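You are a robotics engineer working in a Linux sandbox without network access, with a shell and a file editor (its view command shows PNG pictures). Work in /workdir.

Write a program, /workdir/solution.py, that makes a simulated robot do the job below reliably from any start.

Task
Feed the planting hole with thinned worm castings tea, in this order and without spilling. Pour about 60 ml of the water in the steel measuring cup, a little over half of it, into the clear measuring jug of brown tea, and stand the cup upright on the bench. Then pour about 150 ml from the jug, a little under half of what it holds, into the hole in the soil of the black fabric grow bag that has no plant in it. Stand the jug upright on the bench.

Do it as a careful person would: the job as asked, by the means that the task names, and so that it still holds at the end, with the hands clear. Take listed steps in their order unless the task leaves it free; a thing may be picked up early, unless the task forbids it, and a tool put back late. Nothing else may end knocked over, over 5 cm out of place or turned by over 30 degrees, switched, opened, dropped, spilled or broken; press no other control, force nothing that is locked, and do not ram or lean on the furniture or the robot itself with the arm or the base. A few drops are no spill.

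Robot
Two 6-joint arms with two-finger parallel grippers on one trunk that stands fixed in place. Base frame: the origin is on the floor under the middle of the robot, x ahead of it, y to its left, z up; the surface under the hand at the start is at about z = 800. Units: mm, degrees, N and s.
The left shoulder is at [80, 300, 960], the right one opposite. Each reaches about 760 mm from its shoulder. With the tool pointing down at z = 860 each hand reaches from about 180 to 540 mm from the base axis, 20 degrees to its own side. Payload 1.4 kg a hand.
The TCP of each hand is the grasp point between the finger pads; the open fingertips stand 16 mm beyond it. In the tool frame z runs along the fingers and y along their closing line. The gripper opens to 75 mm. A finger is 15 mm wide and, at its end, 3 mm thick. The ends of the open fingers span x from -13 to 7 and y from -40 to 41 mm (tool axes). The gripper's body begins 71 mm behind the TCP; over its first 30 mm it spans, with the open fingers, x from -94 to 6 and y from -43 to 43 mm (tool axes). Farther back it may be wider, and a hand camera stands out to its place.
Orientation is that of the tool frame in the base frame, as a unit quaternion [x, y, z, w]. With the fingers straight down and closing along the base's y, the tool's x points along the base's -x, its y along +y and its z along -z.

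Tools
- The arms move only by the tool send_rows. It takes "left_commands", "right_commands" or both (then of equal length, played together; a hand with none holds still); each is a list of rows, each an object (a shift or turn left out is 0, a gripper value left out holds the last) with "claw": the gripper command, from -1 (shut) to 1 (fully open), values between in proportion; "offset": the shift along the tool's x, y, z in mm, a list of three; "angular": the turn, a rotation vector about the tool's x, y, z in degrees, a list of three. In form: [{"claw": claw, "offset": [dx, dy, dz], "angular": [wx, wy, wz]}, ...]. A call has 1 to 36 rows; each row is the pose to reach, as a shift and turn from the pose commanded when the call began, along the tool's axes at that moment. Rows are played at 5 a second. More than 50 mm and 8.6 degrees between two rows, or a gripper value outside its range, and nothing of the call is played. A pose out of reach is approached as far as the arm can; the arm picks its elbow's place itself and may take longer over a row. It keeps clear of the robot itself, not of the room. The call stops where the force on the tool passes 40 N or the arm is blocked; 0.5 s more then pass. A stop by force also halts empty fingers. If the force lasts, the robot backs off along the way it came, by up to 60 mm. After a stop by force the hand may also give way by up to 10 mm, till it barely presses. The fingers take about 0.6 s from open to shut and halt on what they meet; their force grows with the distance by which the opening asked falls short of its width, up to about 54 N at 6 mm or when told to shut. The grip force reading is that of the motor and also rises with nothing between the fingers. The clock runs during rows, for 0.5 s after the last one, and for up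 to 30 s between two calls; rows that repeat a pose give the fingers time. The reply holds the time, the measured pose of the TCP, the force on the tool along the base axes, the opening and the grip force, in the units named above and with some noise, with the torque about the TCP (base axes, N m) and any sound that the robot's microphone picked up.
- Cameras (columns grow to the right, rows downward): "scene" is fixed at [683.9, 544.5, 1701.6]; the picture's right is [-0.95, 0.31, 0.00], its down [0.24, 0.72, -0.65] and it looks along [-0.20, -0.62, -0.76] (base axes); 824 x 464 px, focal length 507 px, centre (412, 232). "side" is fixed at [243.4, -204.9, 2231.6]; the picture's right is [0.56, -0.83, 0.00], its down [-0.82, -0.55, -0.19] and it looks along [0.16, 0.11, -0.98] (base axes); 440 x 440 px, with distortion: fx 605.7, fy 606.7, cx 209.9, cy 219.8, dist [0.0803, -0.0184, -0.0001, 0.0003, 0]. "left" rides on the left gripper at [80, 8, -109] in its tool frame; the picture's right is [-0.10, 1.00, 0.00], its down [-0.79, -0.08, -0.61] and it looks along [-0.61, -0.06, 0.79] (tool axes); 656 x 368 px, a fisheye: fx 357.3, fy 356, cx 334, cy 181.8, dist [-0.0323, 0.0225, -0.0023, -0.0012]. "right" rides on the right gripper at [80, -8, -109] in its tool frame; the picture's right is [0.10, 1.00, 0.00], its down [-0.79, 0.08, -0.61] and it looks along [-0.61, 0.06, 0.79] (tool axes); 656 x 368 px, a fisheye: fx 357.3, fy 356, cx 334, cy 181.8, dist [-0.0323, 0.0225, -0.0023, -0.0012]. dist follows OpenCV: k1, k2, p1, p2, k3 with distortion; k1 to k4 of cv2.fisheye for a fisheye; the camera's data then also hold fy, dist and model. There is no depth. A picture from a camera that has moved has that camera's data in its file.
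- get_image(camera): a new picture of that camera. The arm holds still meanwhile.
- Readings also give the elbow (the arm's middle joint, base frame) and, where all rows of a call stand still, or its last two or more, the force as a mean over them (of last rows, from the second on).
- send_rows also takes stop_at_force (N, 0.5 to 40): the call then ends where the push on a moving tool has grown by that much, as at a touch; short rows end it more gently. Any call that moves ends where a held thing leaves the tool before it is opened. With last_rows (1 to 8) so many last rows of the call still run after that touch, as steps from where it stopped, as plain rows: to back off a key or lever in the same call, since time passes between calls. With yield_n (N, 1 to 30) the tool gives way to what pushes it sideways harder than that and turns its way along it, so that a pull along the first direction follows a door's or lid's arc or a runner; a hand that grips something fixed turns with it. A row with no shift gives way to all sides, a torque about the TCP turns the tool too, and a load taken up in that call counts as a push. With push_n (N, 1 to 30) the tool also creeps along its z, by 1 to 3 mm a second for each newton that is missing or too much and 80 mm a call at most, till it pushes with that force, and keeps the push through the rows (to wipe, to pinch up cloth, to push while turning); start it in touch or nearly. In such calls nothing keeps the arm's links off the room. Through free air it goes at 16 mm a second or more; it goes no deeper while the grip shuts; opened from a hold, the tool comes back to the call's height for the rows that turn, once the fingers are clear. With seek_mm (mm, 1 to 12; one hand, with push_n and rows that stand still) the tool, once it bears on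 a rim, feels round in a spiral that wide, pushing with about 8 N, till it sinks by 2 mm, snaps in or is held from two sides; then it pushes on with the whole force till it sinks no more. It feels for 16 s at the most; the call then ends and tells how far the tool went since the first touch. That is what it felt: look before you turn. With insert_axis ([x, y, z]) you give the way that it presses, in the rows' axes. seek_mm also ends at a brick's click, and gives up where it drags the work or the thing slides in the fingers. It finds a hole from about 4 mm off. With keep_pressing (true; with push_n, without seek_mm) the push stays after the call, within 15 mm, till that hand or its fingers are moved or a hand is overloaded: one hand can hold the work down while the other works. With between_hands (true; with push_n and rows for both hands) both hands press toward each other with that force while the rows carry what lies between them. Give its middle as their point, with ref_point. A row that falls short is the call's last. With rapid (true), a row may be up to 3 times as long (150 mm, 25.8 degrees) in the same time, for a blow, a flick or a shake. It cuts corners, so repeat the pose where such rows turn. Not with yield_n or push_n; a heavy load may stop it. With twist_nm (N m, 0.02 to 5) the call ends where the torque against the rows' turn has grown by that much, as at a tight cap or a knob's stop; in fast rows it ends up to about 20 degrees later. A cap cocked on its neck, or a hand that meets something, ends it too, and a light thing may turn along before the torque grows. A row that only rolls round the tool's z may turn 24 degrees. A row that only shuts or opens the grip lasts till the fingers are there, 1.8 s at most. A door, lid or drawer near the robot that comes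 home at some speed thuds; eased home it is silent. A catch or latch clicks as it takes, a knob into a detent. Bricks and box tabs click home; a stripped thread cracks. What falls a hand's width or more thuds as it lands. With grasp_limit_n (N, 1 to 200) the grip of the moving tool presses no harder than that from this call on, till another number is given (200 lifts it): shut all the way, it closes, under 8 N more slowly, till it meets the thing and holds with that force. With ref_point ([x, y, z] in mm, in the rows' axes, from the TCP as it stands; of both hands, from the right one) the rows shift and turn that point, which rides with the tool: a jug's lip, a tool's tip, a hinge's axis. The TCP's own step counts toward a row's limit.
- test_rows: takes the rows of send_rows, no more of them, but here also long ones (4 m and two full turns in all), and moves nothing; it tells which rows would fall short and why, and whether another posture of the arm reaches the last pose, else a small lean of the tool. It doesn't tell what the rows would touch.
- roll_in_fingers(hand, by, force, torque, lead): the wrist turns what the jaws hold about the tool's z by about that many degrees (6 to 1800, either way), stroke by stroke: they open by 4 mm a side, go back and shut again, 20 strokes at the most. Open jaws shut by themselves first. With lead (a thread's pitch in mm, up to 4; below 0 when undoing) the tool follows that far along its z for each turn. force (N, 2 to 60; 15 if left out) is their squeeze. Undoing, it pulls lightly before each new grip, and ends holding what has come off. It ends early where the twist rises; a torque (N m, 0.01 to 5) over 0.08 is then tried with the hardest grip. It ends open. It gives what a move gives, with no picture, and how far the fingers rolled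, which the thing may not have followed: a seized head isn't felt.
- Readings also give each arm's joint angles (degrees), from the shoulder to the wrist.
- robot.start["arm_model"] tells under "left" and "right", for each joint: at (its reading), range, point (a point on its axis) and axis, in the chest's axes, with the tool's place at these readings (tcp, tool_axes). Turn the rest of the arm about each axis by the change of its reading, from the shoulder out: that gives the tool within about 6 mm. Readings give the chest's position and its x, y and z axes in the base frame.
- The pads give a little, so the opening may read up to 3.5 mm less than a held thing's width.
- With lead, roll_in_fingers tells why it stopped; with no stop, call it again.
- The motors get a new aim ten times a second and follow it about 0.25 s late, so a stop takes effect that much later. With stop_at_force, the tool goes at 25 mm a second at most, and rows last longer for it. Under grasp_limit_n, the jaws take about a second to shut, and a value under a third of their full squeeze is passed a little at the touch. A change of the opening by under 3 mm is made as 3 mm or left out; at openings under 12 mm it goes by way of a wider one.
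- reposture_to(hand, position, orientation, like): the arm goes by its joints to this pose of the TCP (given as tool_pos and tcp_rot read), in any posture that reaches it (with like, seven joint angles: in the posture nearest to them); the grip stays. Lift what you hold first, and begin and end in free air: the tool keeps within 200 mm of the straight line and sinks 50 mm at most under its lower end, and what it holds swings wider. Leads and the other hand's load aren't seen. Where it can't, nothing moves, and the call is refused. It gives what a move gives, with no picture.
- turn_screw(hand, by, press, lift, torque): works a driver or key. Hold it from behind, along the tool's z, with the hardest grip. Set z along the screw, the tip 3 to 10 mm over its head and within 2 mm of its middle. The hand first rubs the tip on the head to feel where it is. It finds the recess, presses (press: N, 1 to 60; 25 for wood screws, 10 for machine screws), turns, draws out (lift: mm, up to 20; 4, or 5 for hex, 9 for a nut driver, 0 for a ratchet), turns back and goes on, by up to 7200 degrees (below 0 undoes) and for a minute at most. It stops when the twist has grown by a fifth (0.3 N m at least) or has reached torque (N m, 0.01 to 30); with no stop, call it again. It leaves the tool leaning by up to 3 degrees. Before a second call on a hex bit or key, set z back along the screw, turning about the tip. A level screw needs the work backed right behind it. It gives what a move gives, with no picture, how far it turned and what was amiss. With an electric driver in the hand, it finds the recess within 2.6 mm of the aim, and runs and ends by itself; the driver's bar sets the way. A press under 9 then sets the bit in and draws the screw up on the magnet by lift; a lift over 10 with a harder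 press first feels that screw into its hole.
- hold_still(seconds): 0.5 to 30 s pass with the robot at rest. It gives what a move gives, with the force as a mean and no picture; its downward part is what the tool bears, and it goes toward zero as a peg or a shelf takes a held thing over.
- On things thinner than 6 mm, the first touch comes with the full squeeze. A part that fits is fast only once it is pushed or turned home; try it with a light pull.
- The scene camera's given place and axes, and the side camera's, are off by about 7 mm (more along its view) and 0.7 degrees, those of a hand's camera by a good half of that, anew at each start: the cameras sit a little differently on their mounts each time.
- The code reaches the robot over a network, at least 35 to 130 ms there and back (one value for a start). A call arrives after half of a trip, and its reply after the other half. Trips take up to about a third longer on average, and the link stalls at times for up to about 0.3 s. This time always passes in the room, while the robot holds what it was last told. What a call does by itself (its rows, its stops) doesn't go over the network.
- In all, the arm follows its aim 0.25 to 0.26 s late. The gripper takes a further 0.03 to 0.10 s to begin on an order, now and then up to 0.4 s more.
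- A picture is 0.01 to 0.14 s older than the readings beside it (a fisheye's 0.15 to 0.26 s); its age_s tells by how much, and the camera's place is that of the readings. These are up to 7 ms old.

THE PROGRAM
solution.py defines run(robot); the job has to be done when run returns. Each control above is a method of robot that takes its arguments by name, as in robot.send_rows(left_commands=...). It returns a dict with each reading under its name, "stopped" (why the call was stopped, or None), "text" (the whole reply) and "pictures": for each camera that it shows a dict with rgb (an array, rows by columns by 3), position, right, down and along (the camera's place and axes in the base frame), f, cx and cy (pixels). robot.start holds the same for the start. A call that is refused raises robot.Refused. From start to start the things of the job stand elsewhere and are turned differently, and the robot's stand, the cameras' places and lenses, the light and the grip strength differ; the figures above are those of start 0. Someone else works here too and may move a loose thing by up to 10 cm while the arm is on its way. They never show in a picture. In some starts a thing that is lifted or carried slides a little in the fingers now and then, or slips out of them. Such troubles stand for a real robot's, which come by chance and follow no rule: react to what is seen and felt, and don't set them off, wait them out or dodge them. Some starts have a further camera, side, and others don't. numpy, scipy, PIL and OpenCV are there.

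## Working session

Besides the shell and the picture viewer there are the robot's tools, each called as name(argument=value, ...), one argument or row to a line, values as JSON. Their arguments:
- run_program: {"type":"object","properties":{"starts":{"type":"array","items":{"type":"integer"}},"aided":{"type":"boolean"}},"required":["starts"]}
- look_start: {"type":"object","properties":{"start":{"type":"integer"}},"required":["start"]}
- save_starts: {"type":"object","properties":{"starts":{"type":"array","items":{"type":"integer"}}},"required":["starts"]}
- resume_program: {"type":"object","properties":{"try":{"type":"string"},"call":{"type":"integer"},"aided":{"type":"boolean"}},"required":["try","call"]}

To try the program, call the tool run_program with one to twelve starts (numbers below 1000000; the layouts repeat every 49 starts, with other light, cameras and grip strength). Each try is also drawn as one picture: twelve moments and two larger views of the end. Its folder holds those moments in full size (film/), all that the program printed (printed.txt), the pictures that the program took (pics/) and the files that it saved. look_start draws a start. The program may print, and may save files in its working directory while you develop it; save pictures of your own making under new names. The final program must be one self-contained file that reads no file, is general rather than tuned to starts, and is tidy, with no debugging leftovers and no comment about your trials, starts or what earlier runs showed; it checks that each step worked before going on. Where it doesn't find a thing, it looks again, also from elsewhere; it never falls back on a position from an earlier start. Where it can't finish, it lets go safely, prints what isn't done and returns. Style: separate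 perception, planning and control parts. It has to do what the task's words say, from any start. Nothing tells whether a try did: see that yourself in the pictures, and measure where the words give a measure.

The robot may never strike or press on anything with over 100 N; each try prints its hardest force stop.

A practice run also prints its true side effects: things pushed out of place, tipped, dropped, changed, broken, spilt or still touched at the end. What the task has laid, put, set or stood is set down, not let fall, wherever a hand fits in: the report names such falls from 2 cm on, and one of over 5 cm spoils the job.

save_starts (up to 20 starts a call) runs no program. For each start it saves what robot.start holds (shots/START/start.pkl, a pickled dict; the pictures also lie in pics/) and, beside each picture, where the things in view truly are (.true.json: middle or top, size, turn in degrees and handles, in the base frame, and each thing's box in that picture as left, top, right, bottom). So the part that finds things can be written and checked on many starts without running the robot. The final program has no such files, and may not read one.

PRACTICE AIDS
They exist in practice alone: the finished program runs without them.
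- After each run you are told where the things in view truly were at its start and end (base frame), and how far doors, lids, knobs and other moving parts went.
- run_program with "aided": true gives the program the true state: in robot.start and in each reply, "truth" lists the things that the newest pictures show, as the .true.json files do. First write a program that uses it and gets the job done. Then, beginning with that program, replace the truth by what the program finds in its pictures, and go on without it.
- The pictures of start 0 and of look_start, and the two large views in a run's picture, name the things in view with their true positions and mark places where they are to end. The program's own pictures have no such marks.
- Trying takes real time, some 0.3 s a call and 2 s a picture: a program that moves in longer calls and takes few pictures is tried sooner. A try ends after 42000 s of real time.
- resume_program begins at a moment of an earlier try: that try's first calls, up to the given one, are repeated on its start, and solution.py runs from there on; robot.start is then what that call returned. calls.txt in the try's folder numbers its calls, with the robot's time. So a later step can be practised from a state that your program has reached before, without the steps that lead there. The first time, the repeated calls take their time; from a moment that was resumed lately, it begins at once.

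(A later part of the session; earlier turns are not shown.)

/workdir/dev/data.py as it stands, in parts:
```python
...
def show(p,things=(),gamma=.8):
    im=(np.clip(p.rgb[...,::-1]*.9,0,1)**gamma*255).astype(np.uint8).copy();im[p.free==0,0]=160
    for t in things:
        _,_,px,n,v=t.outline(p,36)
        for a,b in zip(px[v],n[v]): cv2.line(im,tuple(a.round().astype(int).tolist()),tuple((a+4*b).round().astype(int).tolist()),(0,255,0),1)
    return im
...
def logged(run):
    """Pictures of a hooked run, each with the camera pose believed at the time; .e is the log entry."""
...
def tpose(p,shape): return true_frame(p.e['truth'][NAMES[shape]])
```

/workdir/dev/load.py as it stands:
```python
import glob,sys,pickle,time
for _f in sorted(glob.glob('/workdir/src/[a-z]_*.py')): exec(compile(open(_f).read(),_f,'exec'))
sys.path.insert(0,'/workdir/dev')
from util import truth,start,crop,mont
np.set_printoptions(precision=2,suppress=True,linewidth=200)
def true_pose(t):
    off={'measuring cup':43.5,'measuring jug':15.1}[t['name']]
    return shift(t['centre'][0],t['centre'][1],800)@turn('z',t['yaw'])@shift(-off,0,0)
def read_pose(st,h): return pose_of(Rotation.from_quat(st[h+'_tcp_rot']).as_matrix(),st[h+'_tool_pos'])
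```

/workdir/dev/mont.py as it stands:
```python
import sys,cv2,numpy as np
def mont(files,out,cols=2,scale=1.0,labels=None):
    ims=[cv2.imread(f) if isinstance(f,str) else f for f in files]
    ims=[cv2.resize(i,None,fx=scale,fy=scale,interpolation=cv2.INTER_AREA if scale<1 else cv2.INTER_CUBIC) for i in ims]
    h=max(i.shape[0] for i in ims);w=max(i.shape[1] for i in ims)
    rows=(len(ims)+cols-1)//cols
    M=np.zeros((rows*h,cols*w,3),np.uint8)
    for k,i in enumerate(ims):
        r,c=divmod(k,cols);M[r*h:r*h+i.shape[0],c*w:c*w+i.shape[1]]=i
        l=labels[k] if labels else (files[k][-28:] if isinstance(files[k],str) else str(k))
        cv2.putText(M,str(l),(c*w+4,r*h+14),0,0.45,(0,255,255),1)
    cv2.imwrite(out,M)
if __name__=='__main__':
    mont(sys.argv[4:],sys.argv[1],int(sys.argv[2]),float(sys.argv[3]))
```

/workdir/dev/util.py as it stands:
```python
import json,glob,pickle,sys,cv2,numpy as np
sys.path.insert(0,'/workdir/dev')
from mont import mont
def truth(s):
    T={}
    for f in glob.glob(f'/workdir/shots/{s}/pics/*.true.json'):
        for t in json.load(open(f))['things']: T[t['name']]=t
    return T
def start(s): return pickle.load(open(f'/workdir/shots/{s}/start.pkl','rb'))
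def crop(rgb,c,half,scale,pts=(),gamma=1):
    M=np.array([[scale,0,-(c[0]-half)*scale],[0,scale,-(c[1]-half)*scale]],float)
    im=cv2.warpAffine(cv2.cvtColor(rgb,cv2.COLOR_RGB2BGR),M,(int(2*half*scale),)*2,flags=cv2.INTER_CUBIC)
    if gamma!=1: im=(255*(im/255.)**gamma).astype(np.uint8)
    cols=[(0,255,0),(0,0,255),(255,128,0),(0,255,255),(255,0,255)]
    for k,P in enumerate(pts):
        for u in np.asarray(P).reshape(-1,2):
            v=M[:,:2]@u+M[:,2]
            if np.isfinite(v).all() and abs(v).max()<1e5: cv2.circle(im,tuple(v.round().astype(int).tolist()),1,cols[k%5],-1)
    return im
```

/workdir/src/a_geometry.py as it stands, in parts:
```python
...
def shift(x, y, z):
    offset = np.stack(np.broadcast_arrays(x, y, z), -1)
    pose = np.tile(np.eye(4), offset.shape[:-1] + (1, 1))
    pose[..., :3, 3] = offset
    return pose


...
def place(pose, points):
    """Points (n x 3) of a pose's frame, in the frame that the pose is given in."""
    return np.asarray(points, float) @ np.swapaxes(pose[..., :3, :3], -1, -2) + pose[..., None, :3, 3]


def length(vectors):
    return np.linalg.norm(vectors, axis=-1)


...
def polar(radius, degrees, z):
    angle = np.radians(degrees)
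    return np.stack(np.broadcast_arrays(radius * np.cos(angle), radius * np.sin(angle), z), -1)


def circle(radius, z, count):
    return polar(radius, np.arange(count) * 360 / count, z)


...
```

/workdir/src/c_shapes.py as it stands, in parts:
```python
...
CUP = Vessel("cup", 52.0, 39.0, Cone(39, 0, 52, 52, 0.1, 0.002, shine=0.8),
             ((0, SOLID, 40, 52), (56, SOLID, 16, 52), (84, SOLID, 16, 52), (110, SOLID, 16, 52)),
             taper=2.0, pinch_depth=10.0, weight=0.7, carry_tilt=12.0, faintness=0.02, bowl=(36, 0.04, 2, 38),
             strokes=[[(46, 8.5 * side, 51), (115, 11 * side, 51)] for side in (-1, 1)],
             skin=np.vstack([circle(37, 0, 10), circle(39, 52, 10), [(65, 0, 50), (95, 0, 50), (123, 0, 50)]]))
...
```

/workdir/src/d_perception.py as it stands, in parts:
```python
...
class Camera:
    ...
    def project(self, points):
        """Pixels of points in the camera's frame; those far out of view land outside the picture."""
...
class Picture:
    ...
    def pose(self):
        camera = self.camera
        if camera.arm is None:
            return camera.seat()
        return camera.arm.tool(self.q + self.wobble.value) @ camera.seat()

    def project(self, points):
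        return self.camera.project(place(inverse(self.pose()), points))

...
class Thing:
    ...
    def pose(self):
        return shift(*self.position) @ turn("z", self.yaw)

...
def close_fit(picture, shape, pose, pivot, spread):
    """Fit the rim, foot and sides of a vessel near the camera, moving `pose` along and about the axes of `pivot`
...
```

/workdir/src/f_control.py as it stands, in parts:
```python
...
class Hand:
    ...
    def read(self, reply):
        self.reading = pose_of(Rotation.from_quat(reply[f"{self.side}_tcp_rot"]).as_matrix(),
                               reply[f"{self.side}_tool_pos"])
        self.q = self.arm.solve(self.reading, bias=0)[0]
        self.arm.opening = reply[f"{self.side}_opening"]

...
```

```bash
cd /workdir && cat dev/hooks.py dev/build.sh dev/sub.py dev/tr.sh dev/data.py; ls dev runs
```

```text
# ---------------- dev hooks (not part of the final program)
import pickle, time, traceback, functools
np.set_printoptions(precision=1, suppress=True, linewidth=200)
LOG, OUT, STATE = [], [], {"t": 0, "truth": {}}
def say(*w):
    OUT.append(f"{STATE['t']:6.1f} " + " ".join(f"{x:.1f}" if isinstance(x, float) else str(x) for x in w))
class Spy:
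    def __init__(s, r): s.r, s.start, s.Refused = r, r.start, r.Refused; s.see(r.start)
    def see(s, rep):
        STATE["t"] = rep.get("time", STATE["t"])
        for t in rep.get("truth") or []:
            old = STATE["truth"].get(t["name"]); STATE["truth"][t["name"]] = t
            job = STATE.get("job"); held = {h.held.shape.name: h for h in job.hands.values() if h.held} if job else {}
            name = t["name"].split()[-1]
            if old and "centre" in t and name not in held and (length(np.subtract(old["centre"], t["centre"])) > 6 or abs(wrap(old.get("yaw", 0) - t.get("yaw", 0))) > 6):
                say("** MOVED", t["name"], old["centre"], old.get("yaw"), "->", t["centre"], t.get("yaw"), "tilt", t.get("tilt"), "tcp", rep.get("left_tool_pos"), rep.get("right_tool_pos"))
            if name in held and "left_tcp_rot" in rep and t["name"].startswith("measuring"):
                h = held[name]; rd = pose_of(Rotation.from_quat(rep[f"{h.side}_tcp_rot"]).as_matrix(), rep[f"{h.side}_tool_pos"])
                rel = inverse(true_frame(t, h.held.pose(h.arm.tool(h.arm.solve(rd, bias=0)[0])))) @ h.arm.tool(h.arm.solve(rd, bias=0)[0]); last = STATE.get("rel")
                if last and last[0] is h.held and (rel[2, 3] - last[1][2, 3] > 7.5 or angle_between(rel, last[1]) > 9):
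                    say("** SLID", name, rel[:3, 3] - last[1][:3, 3], Rotation.from_matrix(last[1][:3, :3].T @ rel[:3, :3]).as_rotvec(degrees=True), "opening", rep[f"{h.side}_opening"])
                STATE["rel"] = (h.held, rel)
        odd = [(k, rep[k]) for k in rep if "reach" in k or "sound" in k or "short" in k or (k == "stopped" and rep[k])]
        if odd: say("!!", odd)
        return rep
    def __getattr__(s, n): return lambda **k: s.see(getattr(s.r, n)(**k))
def true_frame(t, near=None):
    from scipy.optimize import least_squares
    if "bag" in t["name"]: return shift(t["centre"][0], t["centre"][1], 800)
    mid, handle = {"measuring cup": ((43.5, 0, 26), (91.5, 0, 51)), "measuring jug": ((15.1, 0, 72.3), (96.3, 0, 80))}[t["name"]]
    size = np.array(t["size"]); corners = np.stack(grid(*[(-a / 2, a / 2) for a in size]), -1)
    def res(v):
        R = nudge(np.r_[0, 0, 0, v])
        return np.r_[R[:3, :3] @ np.subtract(handle, mid) - np.subtract(t["handles"][0], t["centre"]), wrap(bearing(R[:3, 0]) - t["yaw"]) * np.hypot(*R[:2, 0]), tilt_of(R) - t["tilt"],
                     0.5 * (np.ptp(place(R, corners)[:, 2]) - np.ptp(t["foot_top_z"]))]
    fits = sorted((least_squares(res, Rotation.from_matrix((turn("z", t["yaw"]) @ turn("z", a) @ turn("y", t["tilt"] + .1) @ turn("z", -a))[:3, :3]).as_rotvec(degrees=True)) for a in (45, 135, 225, 315)), key=lambda f: f.cost)
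    if near is not None: fits = sorted([f for f in fits if f.cost < fits[0].cost + 1.5], key=lambda f: angle_between(nudge(np.r_[0, 0, 0, f.x]), near))
    return nudge(np.r_[t["centre"], fits[0].x]) @ shift(*-np.array(mid))
def truth_of(shape): return STATE["truth"].get({"cup": "measuring cup", "jug": "measuring jug", "bag": "open grow bag"}[shape.name])
def tr(shape, believed=None):
    t = truth_of(shape)
    if not t: return ""
    P = true_frame(t, believed)
    if believed is None: return f"TRUE {P[:3, 3]} yaw {t['yaw']} tilt {t['tilt']}"
    top = [(0, 0, shape.height)]
    return f"ERR top {(place(P, top) - place(believed, top))[0]} rot {Rotation.from_matrix(P[:3, :3] @ believed[:3, :3].T).as_rotvec(degrees=True)} tilt {t['tilt']}"
def traced(cls, name, after=None):
    f = getattr(cls, name)
    @functools.wraps(f)
    def g(self, *a, **k):
        t0 = time.process_time(); r = f(self, *a, **k)
        say(name, *[getattr(x, "side", None) or getattr(x, "name", None) or "" for x in a], after(self, r, *a) if after else "", f"({time.process_time() - t0:.0f}s)")
        return r
    setattr(cls, name, g)
def thing_text(sc, sh):
    t = sc.things.get(sh)
    return t and f"{t.position[:2]} yaw {t.yaw:.0f} top {t.top.value[0]:.1f} n{len(sc.sightings_of(sh))} strain {sc._strain():.0f} {tr(sh) or ''}"
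_snap = Job.snap
def snap(self, name, reply=None):
    class Keep:
        def get_image(s, camera):
            s.rep = robot.get_image(camera=camera); return s.rep
    robot = self.robot; k = Keep(); self.robot = k
    try: p = _snap(self, name, reply)
    finally: self.robot = robot
    p.index = len(LOG)
    LOG.append(dict(cam=name, tag=f"{STATE['t']:.0f}s", pic=dict((reply or k.rep)["pictures"][name]), q={s: h.q for s, h in self.hands.items()},
                    opening={s: h.arm.opening for s, h in self.hands.items()}, pose=p.pose(), truth=dict(STATE["truth"])))
    return p
Job.snap = snap
def note(self, *w):
    for h in self.hands.values():
        if h.held: self.snap(h.side); LOG[-1]["grip"] = h.held.grip; LOG[-1]["held"] = h.held.shape.name; w += (f"pic {len(LOG) - 1} open {h.arm.opening}",)
    say(*w, *[tr(h.held.shape, h.held.pose(h.tool)) for h in self.hands.values() if h.held])
Job.note = note
_look_for = Scene.look_for
def look_for(self, p, sh):
    old = self.things.get(sh); r = _look_for(self, p, sh)
    say("  pic", p.index, p.camera.name, sh.name, "MISS" if not r else ("NEW " if self.things[sh] is not old else "") + thing_text(self, sh)); return r
Scene.look_for = look_for
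_orient = Scene.orient
def orient(self, sh):
    r = _orient(self, sh); key = (sh.name, len(self.sightings_of(sh)), self.things[sh].yaw)
    if STATE.get(sh.name) != key: say("orient", *key, f"margin {r:.2f}")
    STATE[sh.name] = key; return r
Scene.orient = orient
traced(Scene, "gauge", lambda s, r, p, *a: f"pic {p.index} " + f"merit {r[0]:.2f} {tea_volume(r[1].top.value[0]):.1f} ml {r[1].stand.value}")
traced(Hand, "grip", lambda s, r, *a: f"{s.side} {s.arm.opening} {tr(CUP) or ''} {tr(JUG) or ''}")
traced(Job, "take", lambda s, r, h, sh, *a: f"grip az {bearing(h.held.grip[:3, 3]):.0f} lean {180 - tilt_of(h.held.grip):.0f} q {h.q} {tr(sh, h.held.pose(h.tool))}")
traced(Job, "set_down", lambda s, r, h, p: f"{p[:2, 3]} yaw {bearing(p[:3, 0]):.0f}")
traced(Job, "plan_jug", lambda s, r, *a: f"{r[0][:2, 3]} yaw {bearing(r[0][:3, 0]):.0f} carry {r[2] is not None}")
_plan_path = plan_path
def plan_path(arm, a, b, room, held=None):
    r = _plan_path(arm, a, b, room, held)
    if r is None: say("  NO PATH", arm.side, a, b)
    return r
_do = Job.do
def do(self): STATE["job"] = self; return _do(self)
Job.do = do
_run = run
def run(robot):
    try: _run(Spy(robot))
    except BaseException: say(traceback.format_exc()); print(traceback.format_exc().splitlines()[-1])
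    finally:
        print(*[l[:150] for l in OUT if "**" in l or "!!" in l][:6], sep="\n")
        open("trace.txt", "w").write("\n".join(OUT)); pickle.dump(LOG, open("log.pkl", "wb"))
#!/bin/sh
cd /workdir; if [ "$1" = final ]; then cat src/[a-z]_*.py > solution.py; else cat src/[a-z]_*.py dev/hooks.py > solution.py; fi
python3 -c "import ast;ast.parse(open('solution.py').read())"
def sub(f,a,b):
    f={'a':'a_geometry','b':'b_robot','c':'c_shapes','d':'d_perception','e':'e_planning','f':'f_control','g':'g_job'}.get(f,f)
    f='/workdir/dev/hooks.py' if f=='h' else '/workdir/src/'+f+'.py'
    s=open(f).read(); assert s.count(a)==1,(f,a,s.count(a)); open(f,'w').write(s.replace(a,b))
#!/bin/sh
# tr.sh RUN pattern [width]
grep -E "$2" /workdir/runs/$1/trace.txt | sed 's/  */ /g; s/ (0s)//' | cut -c1-${3:-150}
exec(open('/workdir/dev/load.py').read())
def rig(st):
    arms={h:Arm(h) for h in ('left','right')}
    cams={n:Camera(n,d,arms.get(n),read_pose(st,n) if n in arms else np.eye(4)) for n,d in st['pictures'].items()}
    return arms,cams
def mkpic(arms,cams,name,d,st):
    qs={h:arms[h].solve(read_pose(st,h),0)[0] for h in arms}
    B=[arms[h].balls(qs[h],st[h+'_opening']) for h in arms]
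    return Picture(cams[name],d['rgb'],qs.get(name),np.vstack([b[0] for b in B]),np.concatenate([b[1] for b in B]))
def dataset(run):
    s=int(run.split('start')[1]);arms,cams=rig(start(s%49));L=pickle.load(open(run+'/log.pkl','rb'))
    return arms,cams,[mkpic(arms,cams,e['cam'],e['pic'],e['st']) for e in L],truth(s%49)
def true_things(T):
    out={}
    for sh,n in ((CUP,'measuring cup'),(JUG,'measuring jug')):
        if n in T: out[sh]=Thing(sh,true_pose(T[n])[:3,3]);out[sh].yaw=T[n]['yaw']
    out[BAG]=Thing(BAG,[*T['open grow bag']['centre'][:2],800]);return out
def show(p,things=(),gamma=.8):
    im=(np.clip(p.rgb[...,::-1]*.9,0,1)**gamma*255).astype(np.uint8).copy();im[p.free==0,0]=160
    for t in things:
        _,_,px,n,v=t.outline(p,36)
        for a,b in zip(px[v],n[v]): cv2.line(im,tuple(a.round().astype(int).tolist()),tuple((a+4*b).round().astype(int).tolist()),(0,255,0),1)
    return im
_s=open('/workdir/dev/hooks.py').read()
exec(_s[_s.index('def true_frame'):_s.index('def truth_of')])
NAMES={CUP:'measuring cup',JUG:'measuring jug',BAG:'open grow bag'}
def logged(run):
    """Pictures of a hooked run, each with the camera pose believed at the time; .e is the log entry."""
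    L=pickle.load(open(run+'/log.pkl','rb'));arms={h:Arm(h) for h in ('left','right')};cams={};out=[]
    for i,e in enumerate(L):
        n=e['cam']
        if n not in cams: cams[n]=Camera(n,e['pic'],arms.get(n),arms[n].tool(e['q'][n]) if n in arms else np.eye(4))
        B=[arms[h].balls(e['q'][h],e['opening'][h]) for h in arms]
        p=Picture(cams[n],e['pic']['rgb'],e['q'].get(n),np.vstack([b[0] for b in B]),np.concatenate([b[1] for b in B]))
        p.pose=(lambda P:(lambda:P))(e['pose']);p.e=e;p.index=i;out.append(p)
    return out
def tpose(p,shape): return true_frame(p.e['truth'][NAMES[shape]])
dev:
armfit.py
build.sh
crops.py
data.py
e1.py
e2.py
e3.py
e4.py
filmcrop.py
fit.py
hooks.py
lib0.py
load.py
mont.py
pick.py
show.py
sub.py
summ.py
t_held.py
tr.sh
util.py
x1.py
zoom.py

runs:
004_start0
005_start20
006_start20
007_start20
008_start0
008_start2
009_start18
009_start23
009_start39
010_start18
010_start20
011_start20
012_start20
014_start0
014_start1
014_start2
014_start3
014_start4
014_start5
015_start0
015_start1
015_start2
015_start3
015_start6
015_start7
015_start8
015_start9
```

```bash
cd /workdir && ls runs/015_start1 && dev/tr.sh 015_start1 '.' 170 | head -120; cat dev/t_held.py dev/pick.py
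```

```text
calls.txt
film
film.png
log.pkl
pics
printed.txt
solution.py
trace.txt
 0.0 pic 0 scene bag NEW [476.1 196.6] yaw 0 top 231.9 n1 strain 1 TRUE [500. 221. 800.] yaw -90.0 tilt 0
 0.0 pic 0 scene jug NEW [ 490.1 -232.8] yaw 0 top 46.4 n1 strain 1 TRUE [ 509.4 -225.9 799.7] yaw 60.0 tilt 0
 0.0 pic 1 side bag [483.1 217.7] yaw 0 top 233.1 n2 strain 4 TRUE [500. 221. 800.] yaw -90.0 tilt 0
 0.0 pic 1 side jug [ 498.2 -219.2] yaw 0 top 46.8 n2 strain 5 TRUE [ 509.4 -225.9 799.7] yaw 60.0 tilt 0
 12.9 pic 2 scene bag [482.8 228.8] yaw 0 top 234.0 n3 strain 9 TRUE [500. 221. 800.] yaw -90.0 tilt 0
 12.9 pic 2 scene jug [ 498.1 -214.4] yaw 0 top 47.2 n3 strain 8 TRUE [ 509.4 -225.9 799.7] yaw 60.0 tilt 0
 12.9 pic 3 side bag [486.8 225.7] yaw 0 top 234.4 n4 strain 7 TRUE [500. 221. 800.] yaw -90.0 tilt 0
 12.9 pic 3 side jug [ 501. -216.6] yaw 0 top 46.5 n4 strain 6 TRUE [ 509.4 -225.9 799.7] yaw 60.0 tilt 0
 17.8 pic 4 right jug [ 503.9 -218.1] yaw 0 top 45.7 n5 strain 7 TRUE [ 509.4 -225.9 799.7] yaw 60.0 tilt 0
 25.6 pic 5 right jug [ 501.7 -218.1] yaw 0 top 46.2 n6 strain 7 TRUE [ 509.4 -225.9 799.7] yaw 60.0 tilt 0
 25.6 pic 5 right cup MISS
 43.4 pic 6 right jug [ 501.3 -216.8] yaw 0 top 47.0 n7 strain 15 TRUE [ 509.4 -225.9 799.7] yaw 60.0 tilt 0
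 43.4 pic 6 right cup NEW [ 297.7 -100.4] yaw 0 top 52.0 n1 strain 14 TRUE [ 309. -109.7 800.3] yaw 73.0 tilt 0
 43.4 orient cup 1 74.0 margin 0.50
 49.7 pic 7 right jug [ 498.9 -216.9] yaw 0 top 46.3 n8 strain 15 TRUE [ 509.4 -225.9 799.7] yaw 60.0 tilt 0
 49.7 pic 7 right cup [ 296.8 -103.4] yaw 74 top 52.0 n2 strain 18 TRUE [ 309. -109.7 800.3] yaw 73.0 tilt 0
 49.7 orient cup 2 74.0 margin 1.12
 55.9 pic 8 right cup [ 296.7 -103.3] yaw 74 top 52.0 n3 strain 18 TRUE [ 309. -109.7 800.3] yaw 73.0 tilt 0
 55.9 pic 8 right jug [ 498.8 -216.6] yaw 0 top 46.6 n9 strain 18 TRUE [ 509.4 -225.9 799.7] yaw 60.0 tilt 0
 55.9 orient cup 3 74.0 margin 1.74
 69.0 pic 9 right jug [ 499.1 -216.4] yaw 0 top 46.2 n10 strain 18 TRUE [ 509.4 -225.9 799.7] yaw 60.0 tilt 0
 69.0 pic 9 right cup [ 298.5 -103.6] yaw 74 top 52.0 n4 strain 20 TRUE [ 309. -109.7 800.3] yaw 73.0 tilt 0
 69.0 orient cup 4 74.0 margin 2.30
 75.3 pic 10 right cup [ 297.2 -103.3] yaw 74 top 52.0 n5 strain 26 TRUE [ 309. -109.7 800.3] yaw 73.0 tilt 0
 75.3 pic 10 right jug [ 498. -216.6] yaw 0 top 45.9 n11 strain 25 TRUE [ 509.4 -225.9 799.7] yaw 60.0 tilt 0
 75.3 orient cup 5 74.0 margin 2.77
 84.5 pic 11 right jug [ 498.4 -216.7] yaw 0 top 46.1 n12 strain 27 TRUE [ 509.4 -225.9 799.7] yaw 60.0 tilt 0
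 84.5 pic 11 right cup [ 297.5 -103.3] yaw 74 top 52.0 n6 strain 27 TRUE [ 309. -109.7 800.3] yaw 73.0 tilt 0
 84.5 orient cup 6 74.0 margin 3.29
 91.6 pic 12 right cup [ 297.2 -103.3] yaw 74 top 52.0 n7 strain 28 TRUE [ 309. -109.7 800.3] yaw 73.0 tilt 0
 91.6 pic 12 right jug MISS
 91.6 orient cup 7 74.0 margin 3.89
 105.2 pic 13 left jug [ 498.8 -220. ] yaw 0 top 45.9 n13 strain 30 TRUE [ 509.4 -225.9 799.7] yaw 60.0 tilt 0
 105.2 pic 13 left cup [ 302.6 -108.3] yaw 74 top 52.0 n8 strain 37 TRUE [ 309. -109.7 800.3] yaw 73.0 tilt 0
 105.2 orient cup 8 72.0 margin 4.13
 109.3 pic 14 left cup [ 303.2 -109. ] yaw 72 top 52.0 n9 strain 37 TRUE [ 309. -109.7 800.3] yaw 73.0 tilt 0
 109.3 pic 14 left jug [ 500.8 -229.2] yaw 0 top 45.9 n14 strain 38 TRUE [ 509.4 -225.9 799.7] yaw 60.0 tilt 0
 109.3 orient cup 9 72.0 margin 4.80
 121.2 pic 15 left jug [ 501. -231.2] yaw 0 top 45.8 n15 strain 38 TRUE [ 509.4 -225.9 799.7] yaw 60.0 tilt 0
 121.2 pic 15 left cup [ 306.2 -112.2] yaw 72 top 52.0 n10 strain 40 TRUE [ 309. -109.7 800.3] yaw 73.0 tilt 0
 121.2 orient cup 10 72.0 margin 5.40
 125.2 pic 16 left cup [ 307. -113.6] yaw 72 top 52.0 n11 strain 43 TRUE [ 309. -109.7 800.3] yaw 73.0 tilt 0
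 125.2 pic 16 left jug [ 501.8 -237. ] yaw 0 top 45.8 n16 strain 42 TRUE [ 509.4 -225.9 799.7] yaw 60.0 tilt 0
 125.2 orient cup 11 72.0 margin 5.77
 141.3 pic 17 left jug [ 501.9 -237.6] yaw 0 top 45.8 n17 strain 43 TRUE [ 509.4 -225.9 799.7] yaw 60.0 tilt 0
 141.3 pic 17 left cup MISS
 153.9 orient jug 17 58.0 margin 2.83
 157.3 grip right 42.0 TRUE [ 309. -109.7 800.3] yaw 73.0 tilt 0 TRUE [ 509.4 -225.9 799.7] yaw 60.0 tilt 0
 161.8 pic 18 right cup [ 307.6 -113.8] yaw 72 top 52.0 n12 strain 45 TRUE [ 309. -109.7 800.3] yaw 73.0 tilt 0
 174.1 grip right 5.3 TRUE [ 312. -107.1 800.9] yaw 79.0 tilt 2 TRUE [ 509.4 -225.9 799.7] yaw 60.0 tilt 0
 178.8 lifted pic 19 open 5.3 ERR top [5.5 9.8 3.8] rot [-0.8 0.5 7.1] tilt 1
 178.8 take right cup grip az 72 lean 25 q [ 47. -2.7 126. 29.9 1.3 -7.5] ERR top [5.5 9.8 3.8] rot [-0.8 0.5 7.1] tilt 1 (1s)
 183.4 pic 20 left jug [ 501.7 -237.4] yaw 58 top 45.5 n18 strain 46 TRUE [ 509.4 -225.9 799.7] yaw 60.0 tilt 0
 194.8 gauge pic 21 merit 0.88 300.7 ml [ 501.5 -240.7 798.9 -0.1 -0.1]
 197.8 ** SLID cup [1.8 1.3 7.6] [-1.5 1.5 0.2] opening 5.3
 209.4 pouring 43.9 43.8 43.9 pic 22 open 4.5 ERR top [ 8.6 13.5 2.7] rot [-2.8 -2.2 4.5] tilt 43
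 215.9 gauge pic 23 merit 0.85 331.9 ml [ 501.5 -240.7 798.9 -0.1 -0.1]
 215.9 added 31.2 3.4 pic 24 open 4.5 ERR top [ 7.9 15. 4.3] rot [-1.2 0.8 6. ] tilt 11
 220.2 ** SLID cup [2.7 1.9 8.4] [ 0.1 0.1 -0.1] opening 4.5
 224.4 ** SLID cup [1.1 2.7 8.4] [ 0. 0.3 -1.8] opening 3.9
 231.8 pouring 53.6 53.5 53.4 pic 25 open 3.9 ERR top [11.4 16. -1. ] rot [-2.7 -2.5 2.6] tilt 53
 239.3 gauge pic 26 merit 0.85 356.0 ml [ 501.5 -240.7 798.9 -0.1 -0.1]
 239.3 added 55.3 5.0 pic 27 open 3.9 ERR top [ 9. 14.9 -2.4] rot [-1.7 -1.8 5.3] tilt 12
 244.6 plan_jug [ 428.1 -150. ] yaw 40 carry True
 254.7 over stand pic 28 open 3.9 ERR top [ 2.3 10. -3.9] rot [ 0.2 -1.8 6.1] tilt 2
 267.5 grip right 42.0 TRUE [350. -19.7 800.2] yaw 125.0 tilt 0 TRUE [ 509.4 -225.9 799.7] yaw 60.0 tilt 0
 269.6 set_down right [347.6 -30. ] yaw 120
 269.6 orient cup 0 120.0 margin 2.89
 271.4 grip right 75.0 TRUE [350. -19.7 800.2] yaw 125.0 tilt 0 TRUE [ 509.4 -225.9 799.7] yaw 60.0 tilt 0
 286.2 pic 29 right cup [348.3 -27.7] yaw 120 top 52.0 n1 strain 46 TRUE [350. -19.7 800.2] yaw 125.0 tilt 0
 286.2 pic 29 right jug [ 501.7 -237.4] yaw 58 top 52.8 n19 strain 46 TRUE [ 509.4 -225.9 799.7] yaw 60.0 tilt 0
 286.2 orient cup 1 122.0 margin 3.28
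 293.1 pic 30 right cup [347. -29.6] yaw 122 top 52.0 n2 strain 52 TRUE [350. -19.7 800.2] yaw 125.0 tilt 0
 293.1 pic 30 right jug MISS
 293.1 orient cup 2 122.0 margin 3.71
 299.9 pic 31 right jug [ 501.1 -237.9] yaw 58 top 52.6 n20 strain 53 TRUE [ 509.4 -225.9 799.7] yaw 60.0 tilt 0
 299.9 pic 31 right cup [347. -29.6] yaw 122 top 52.0 n3 strain 54 TRUE [350. -19.7 800.2] yaw 125.0 tilt 0
 299.9 orient jug 20 58.0 margin 3.17
 299.9 plan_jug [ 428.1 -150. ] yaw 40 carry True
 299.9 plan_jug [ 428.1 -150. ] yaw 40 carry True
 313.1 grip right 42.0 TRUE [350. -19.7 800.2] yaw 125.0 tilt 0 TRUE [ 509.4 -225.9 799.7] yaw 60.0 tilt 0
 319.2 pic 32 left jug [ 501.4 -238.3] yaw 58 top 52.5 n21 strain 55 TRUE [ 509.4 -225.9 799.7] yaw 60.0 tilt 0
 331.2 grip right 7.6 TRUE [350. -19.7 800.2] yaw 125.0 tilt 0 TRUE [ 514.8 -226.6 801.7] yaw 56.0 tilt 2
 335.9 lifted pic 33 open 7.6 ERR top [ 5.4 16. 0.6] rot [-0.2 -1.3 -1.8] tilt 2
 335.9 take right jug grip az -82 lean 45 q [ -2.1 38.1 58.3 60.2 -38. -52.8] ERR top [ 5.4 16. 0.6] rot [-0.2 -1.3 -1.8] tilt 2 (1s)
 343.0 over stand pic 34 open 7.6 ERR top [7.8 9.6 2. ] rot [ 2.3 1.5 -1.7] tilt 3
 355.8 grip right 42.0 TRUE [350. -19.7 800.2] yaw 125.0 tilt 0 TRUE [ 430.4 -137.5 799.7] yaw 39.0 tilt 0
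 357.8 set_down right [ 428.1 -150. ] yaw 40
 361.4 orient cup 3 122.0 margin 4.02
 370.3 pic 35 left jug [ 424.5 -150.1] yaw 40 top 52.5 n1 strain 57 TRUE [ 430.4 -137.5 799.7] yaw 39.0 tilt 0
 370.3 pic 35 left cup [348.1 -30.3] yaw 122 top 52.1 n4 strain 58 TRUE [350. -19.7 800.2] yaw 125.0 tilt 0
 370.3 orient cup 4 122.0 margin 4.52
 376.6 pic 36 left jug [ 423.6 -152.4] yaw 40 top 52.4 n2 strain 59 TRUE [ 430.4 -137.5 799.7] yaw 39.0 tilt 0
 376.6 pic 36 left cup [348.5 -30.6] yaw 122 top 52.1 n5 strain 59 TRUE [350. -19.7 800.2] yaw 125.0 tilt 0
 376.6 orient jug 2 40.0 margin 3.28
 379.2 plan_jug [ 423.8 -152.2] yaw 40 carry False
 390.0 grip right 75.0 TRUE [350. -19.7 800.2] yaw 125.0 tilt 0 TRUE [ 430.4 -137.5 799.7] yaw 39.0 tilt 0
 395.8 grip left 42.0 TRUE [350. -19.7 800.2] yaw 125.0 tilt 0 TRUE [ 430.4 -137.5 799.7] yaw 39.0 tilt 0
 404.3 pic 37 right jug [ 424.6 -151.8] yaw 40 top 52.3 n3 strain 60 TRUE [ 430.4 -137.5 799.7] yaw 39.0 tilt 0
 419.5 grip left 6.4 TRUE [350. -19.7 800.2] yaw 125.0 tilt 0 TRUE [ 430.2 -138.7 800.7] yaw 39.0 tilt 0
 424.2 lifted pic 38 open 5.3 ERR top [ 8.4 11.3 -4.6] rot [-1.2 -1.2 3. ] tilt 2
 424.2 take left jug grip az 40 lean 35 q [-47.8 46.9 41.7 64.8 -20.2 -42. ] ERR top [ 8.4 11.3 -4.6] rot [-1.2 -1.2 3. ] tilt 2 (1s)
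 427.0 gauge pic 39 merit 0.88 340.2 ml [ 428.5 -159.4 855.8 -0. -0. ]
 427.0 jug 351.6 340.2 [ 496.8 220.6 1065. ] 240 pic 40 open 5.3 ERR top [ 8.6 11.6 -4.8] rot [-1.4 -1.2 3.4] tilt 2
 452.1 pouring 62.2 62.3 61.9 pic 41 open 5.0 ERR top [-5. 14.9 5.6] rot [-2.1 -2. 0.4] tilt 61
 474.3 gauge pic 42 merit 0.93 252.8 ml [ 430.2 -160.6 846.9 -0. -0. ]
 474.3 poured 87.4 4.6 pic 43 open 4.5 ERR top [13.7 8.6 -6.6] rot [0.5 1.9 7.5] tilt 3
 504.9 pouring 65.1 65.6 65.3 pic 44 open 4.5 ERR top [-5.3 16.8 5.5] rot [-4.2 -4.7 0.5] tilt 65
 527.4 gauge pic 45 merit 0.88 188.0 ml [ 430. -159.8 849.2 -0. -0. ]
 527.4 poured 152.1 4.7 pic 46 open 3.9 ERR top [14.3 7.5 -7.9] rot [ 1.1 1.8 10.1] tilt 3
 532.3 over stand pic 47 open 3.9 ERR top [ 8.7 12.4 -6.8] rot [-3.2 -2.1 10. ] tilt 4
 545.0 grip left 41.7 TRUE [350. -19.7 800.2] yaw 125.0 tilt 0 TRUE [ 437.8 -137.8 799.7] yaw 52.0 tilt 0
 547.0 set_down left [ 424.6 -151.8] yaw 40
exec(open('/workdir/dev/data.py').read())
which=sys.argv[1];ims=[]
for run in sys.argv[2:]:
    P=logged('/workdir/runs/'+run);first=None
    for p in P:
        if p.e.get('held')!=which: continue
        sh=CUP if which=='cup' else JUG;g=p.e['grip']
        tool=p.pose()@inverse(p.camera.given)
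        if first is None or not np.allclose(first[0],g): first=(g,None)
        pose=tool@inverse(g);t=time.time()
        m,f=close_fit(p,sh,pose,tool,(6,4,6,3,7,3))
        T=true_frame(p.e['truth'][NAMES[sh]],f)
        if first[1] is None: first=(g,inverse(f)@tool)
        rel=inverse(f)@tool;d=first[1]@inverse(rel)
        print(run[4:],p.index,'m %.2f'%m,'tcp',(rel[:3,3]-g[:3,3]).round(0),'since first dz %.1f ang %.1f'%(rel[2,3]-first[1][2,3],np.degrees(np.arccos(min(1,d[2,2])))),'axis err: fit %.1f, grip %.1f'%tuple(np.degrees(np.arccos(np.clip(X[:3,2]@T[:3,2],-1,1))) for X in (f,pose)),'open',p.e['opening'][p.camera.name])
        im=show(p);foot=sh.rim-1-sh.height*np.tan(np.radians(sh.taper))
        for X,c in ((pose,(0,0,255)),(f,(0,255,0))):
            for a in p.project(place(X,np.vstack([circle(sh.rim,sh.height-1,48),circle(foot,0,32)]))): cv2.circle(im,tuple(a.round().astype(int).tolist()),2,c,-1)
        ims.append(im[:300,60:600])
mont(ims[::max(1,len(ims)//16)][:16],'/tmp/m.png',4,.62)
import sys,pickle,cv2
sys.path.insert(0,'/workdir/dev')
from mont import mont
# pick.py cols scale RUN:i,j ...
ims=[];lab=[]
for a in sys.argv[3:]:
    r,sel=a.split(':');L=pickle.load(open(f'/workdir/runs/{r}/log.pkl','rb'))
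    for i in map(int,sel.split(',')):
        im=cv2.cvtColor(L[i]['pic']['rgb'],cv2.COLOR_RGB2BGR)
        if im.shape[0]!=368: k=368/im.shape[0];im=cv2.resize(im,None,fx=k,fy=k,interpolation=cv2.INTER_AREA)
        ims.append(im);lab.append(f"s{r.split('start')[1]} #{i} {L[i]['cam']}")
mont(ims,'/tmp/m.png',int(sys.argv[1]),float(sys.argv[2]),lab)
```

```bash
cd /workdir && python3 dev/pick.py 3 0.7 015_start1:2,18,19,21,32,33,37,39,41
```

```text
(no output)
```

View /tmp/m.png

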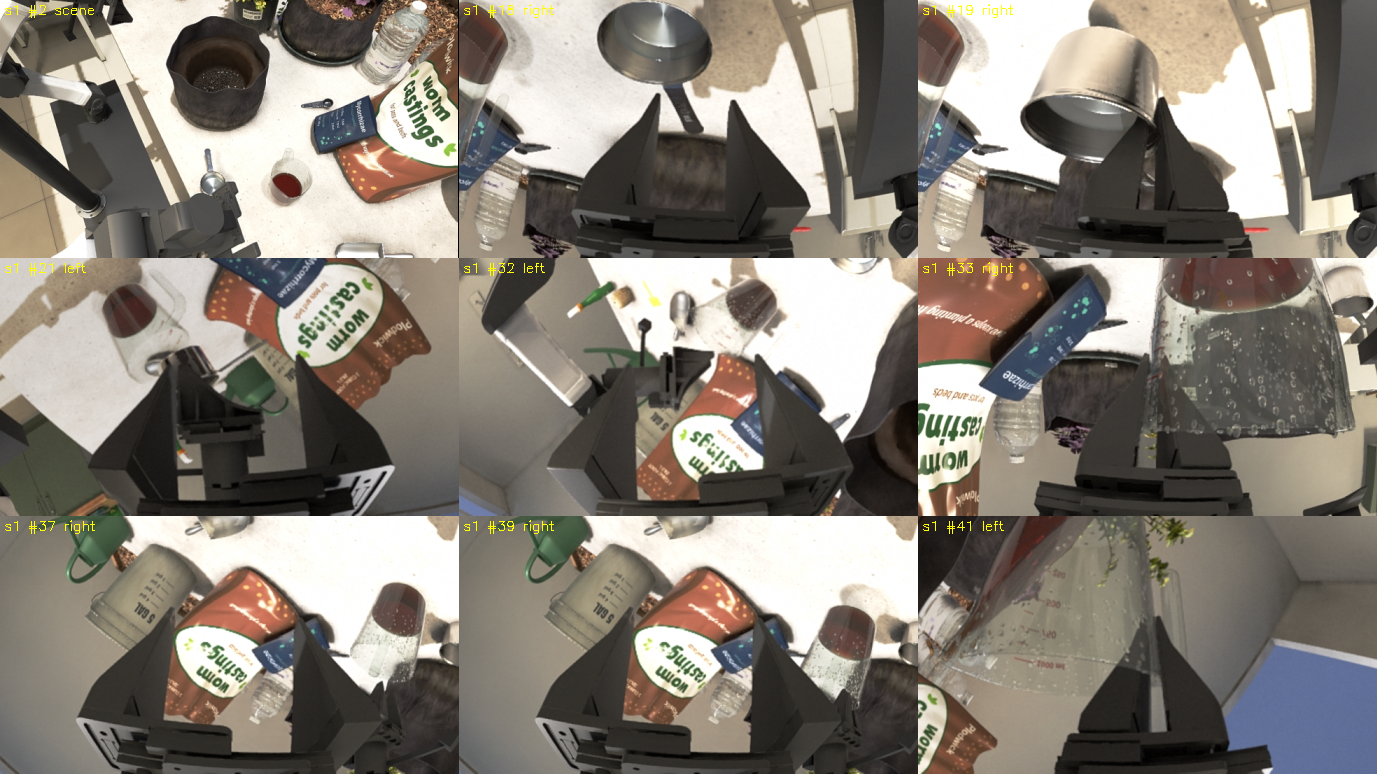

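```bash
cd /workdir && dev/build.sh && cat dev/load.py | head -30 && cat > dev/t_hover.py <<'E'
exec(open('/workdir/dev/data.py').read())
ims=[]
rng=np.random.default_rng(1)
for run in sys.argv[1:]:
    P=logged('/workdir/runs/'+run);n=0
    for p in P:
        if p.camera.name=='right' and abs(p.e['opening']['right']-42)<1 and not p.e.get('held') and n<1:
            T=tpose(p,CUP)
            if length(p.pose()[:3,3]-T[:3,3])>260: continue
            n+=1
            m,f=close_fit(p,CUP,T,T,(7,7,4,1,1,0.01))
            out=[]
            for d in (30,45,60,80,100):
                for a in rng.uniform(0,360,2):
                    X=shift(*polar(d,a,0))@f
                    mm,ff=close_fit(p,CUP,X,X,(5,5,4,1,1,0.01));out.append('%.2f/%.0f'%(mm,length((ff-X)[:2,3])))
            print(run[4:],p.index,'m %.2f'%m,(f-T)[:3,3].round(0),*out)
            im=show(p)
            for a in p.project(place(f,np.vstack([circle(39,51,48),circle(36,0,32)]))): cv2.circle(im,tuple(a.round().astype(int).tolist()),2,(0,255,0),-1)
            ims.append(im[:300,60:600])
mont(ims,'/tmp/m.png',4,.55)
E
OMP_NUM_THREADS=1 python3 dev/t_hover.py 015_start{0,1,2,3,6,7,8,9} 014_start{4,5}
```

```text
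import glob,sys,pickle,time
for _f in sorted(glob.glob('/workdir/src/[a-z]_*.py')): exec(compile(open(_f).read(),_f,'exec'))
sys.path.insert(0,'/workdir/dev')
from util import truth,start,crop,mont
np.set_printoptions(precision=2,suppress=True,linewidth=200)
def true_pose(t):
    off={'measuring cup':43.5,'measuring jug':15.1}[t['name']]
    return shift(t['centre'][0],t['centre'][1],800)@turn('z',t['yaw'])@shift(-off,0,0)
def read_pose(st,h): return pose_of(Rotation.from_quat(st[h+'_tcp_rot']).as_matrix(),st[h+'_tool_pos'])
start0 17 m 0.77 [ 9. 11.  2.] 0.27/17 0.56/26 0.20/7 0.08/5 0.24/14 0.13/8 0.24/4 0.14/12 0.18/6 0.12/14
start1 18 m 0.67 [-4. -3.  3.] 0.23/14 0.20/14 0.16/9 0.26/7 0.14/13 0.34/14 0.18/0 0.31/13 0.16/3 0.15/2
start2 17 m 0.76 [4. 7. 1.] 0.56/27 0.07/8 0.14/3 0.23/18 0.06/11 0.22/13 0.12/1 0.21/4 0.15/8 0.07/4
start3 17 m 0.73 [-22.  -2.   1.] 0.17/7 0.31/24 0.20/6 0.11/8 0.19/13 0.10/6 0.35/11 0.19/6 0.32/6 0.30/17
start6 17 m 0.77 [-5. 14.  1.] 0.51/13 0.36/22 0.22/5 0.19/9 0.32/12 0.08/7 0.17/5 0.27/15 0.36/4 0.16/4
start7 18 m 0.74 [-9. -5.  3.] 0.49/19 0.17/14 0.13/13 0.12/6 0.15/3 0.27/12 0.21/7 0.21/6 0.24/16 0.01/2
start8 18 m 0.69 [ 1. -1.  1.] 0.51/17 0.22/13 0.27/4 0.36/8 0.34/2 0.21/4 0.13/6 0.26/5 0.29/13 0.23/4
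start9 17 m 0.74 [ 0. -3. -3.] 0.54/10 0.19/8 0.05/8 0.20/10 0.14/7 0.35/12 0.00/0 0.21/6 0.01/1 0.33/2
start4 7 m 0.83 [-5.  1. -2.] 0.61/17 0.48/16 0.27/2 0.22/1 0.24/13 0.30/19 0.25/6 0.31/4 0.23/18 0.24/16
start5 9 m 0.77 [-14.  -5.   2.] 0.47/10 0.57/18 0.12/5 0.14/8 0.17/6 0.16/15 0.09/5 0.11/5 0.21/10 0.00/0
```

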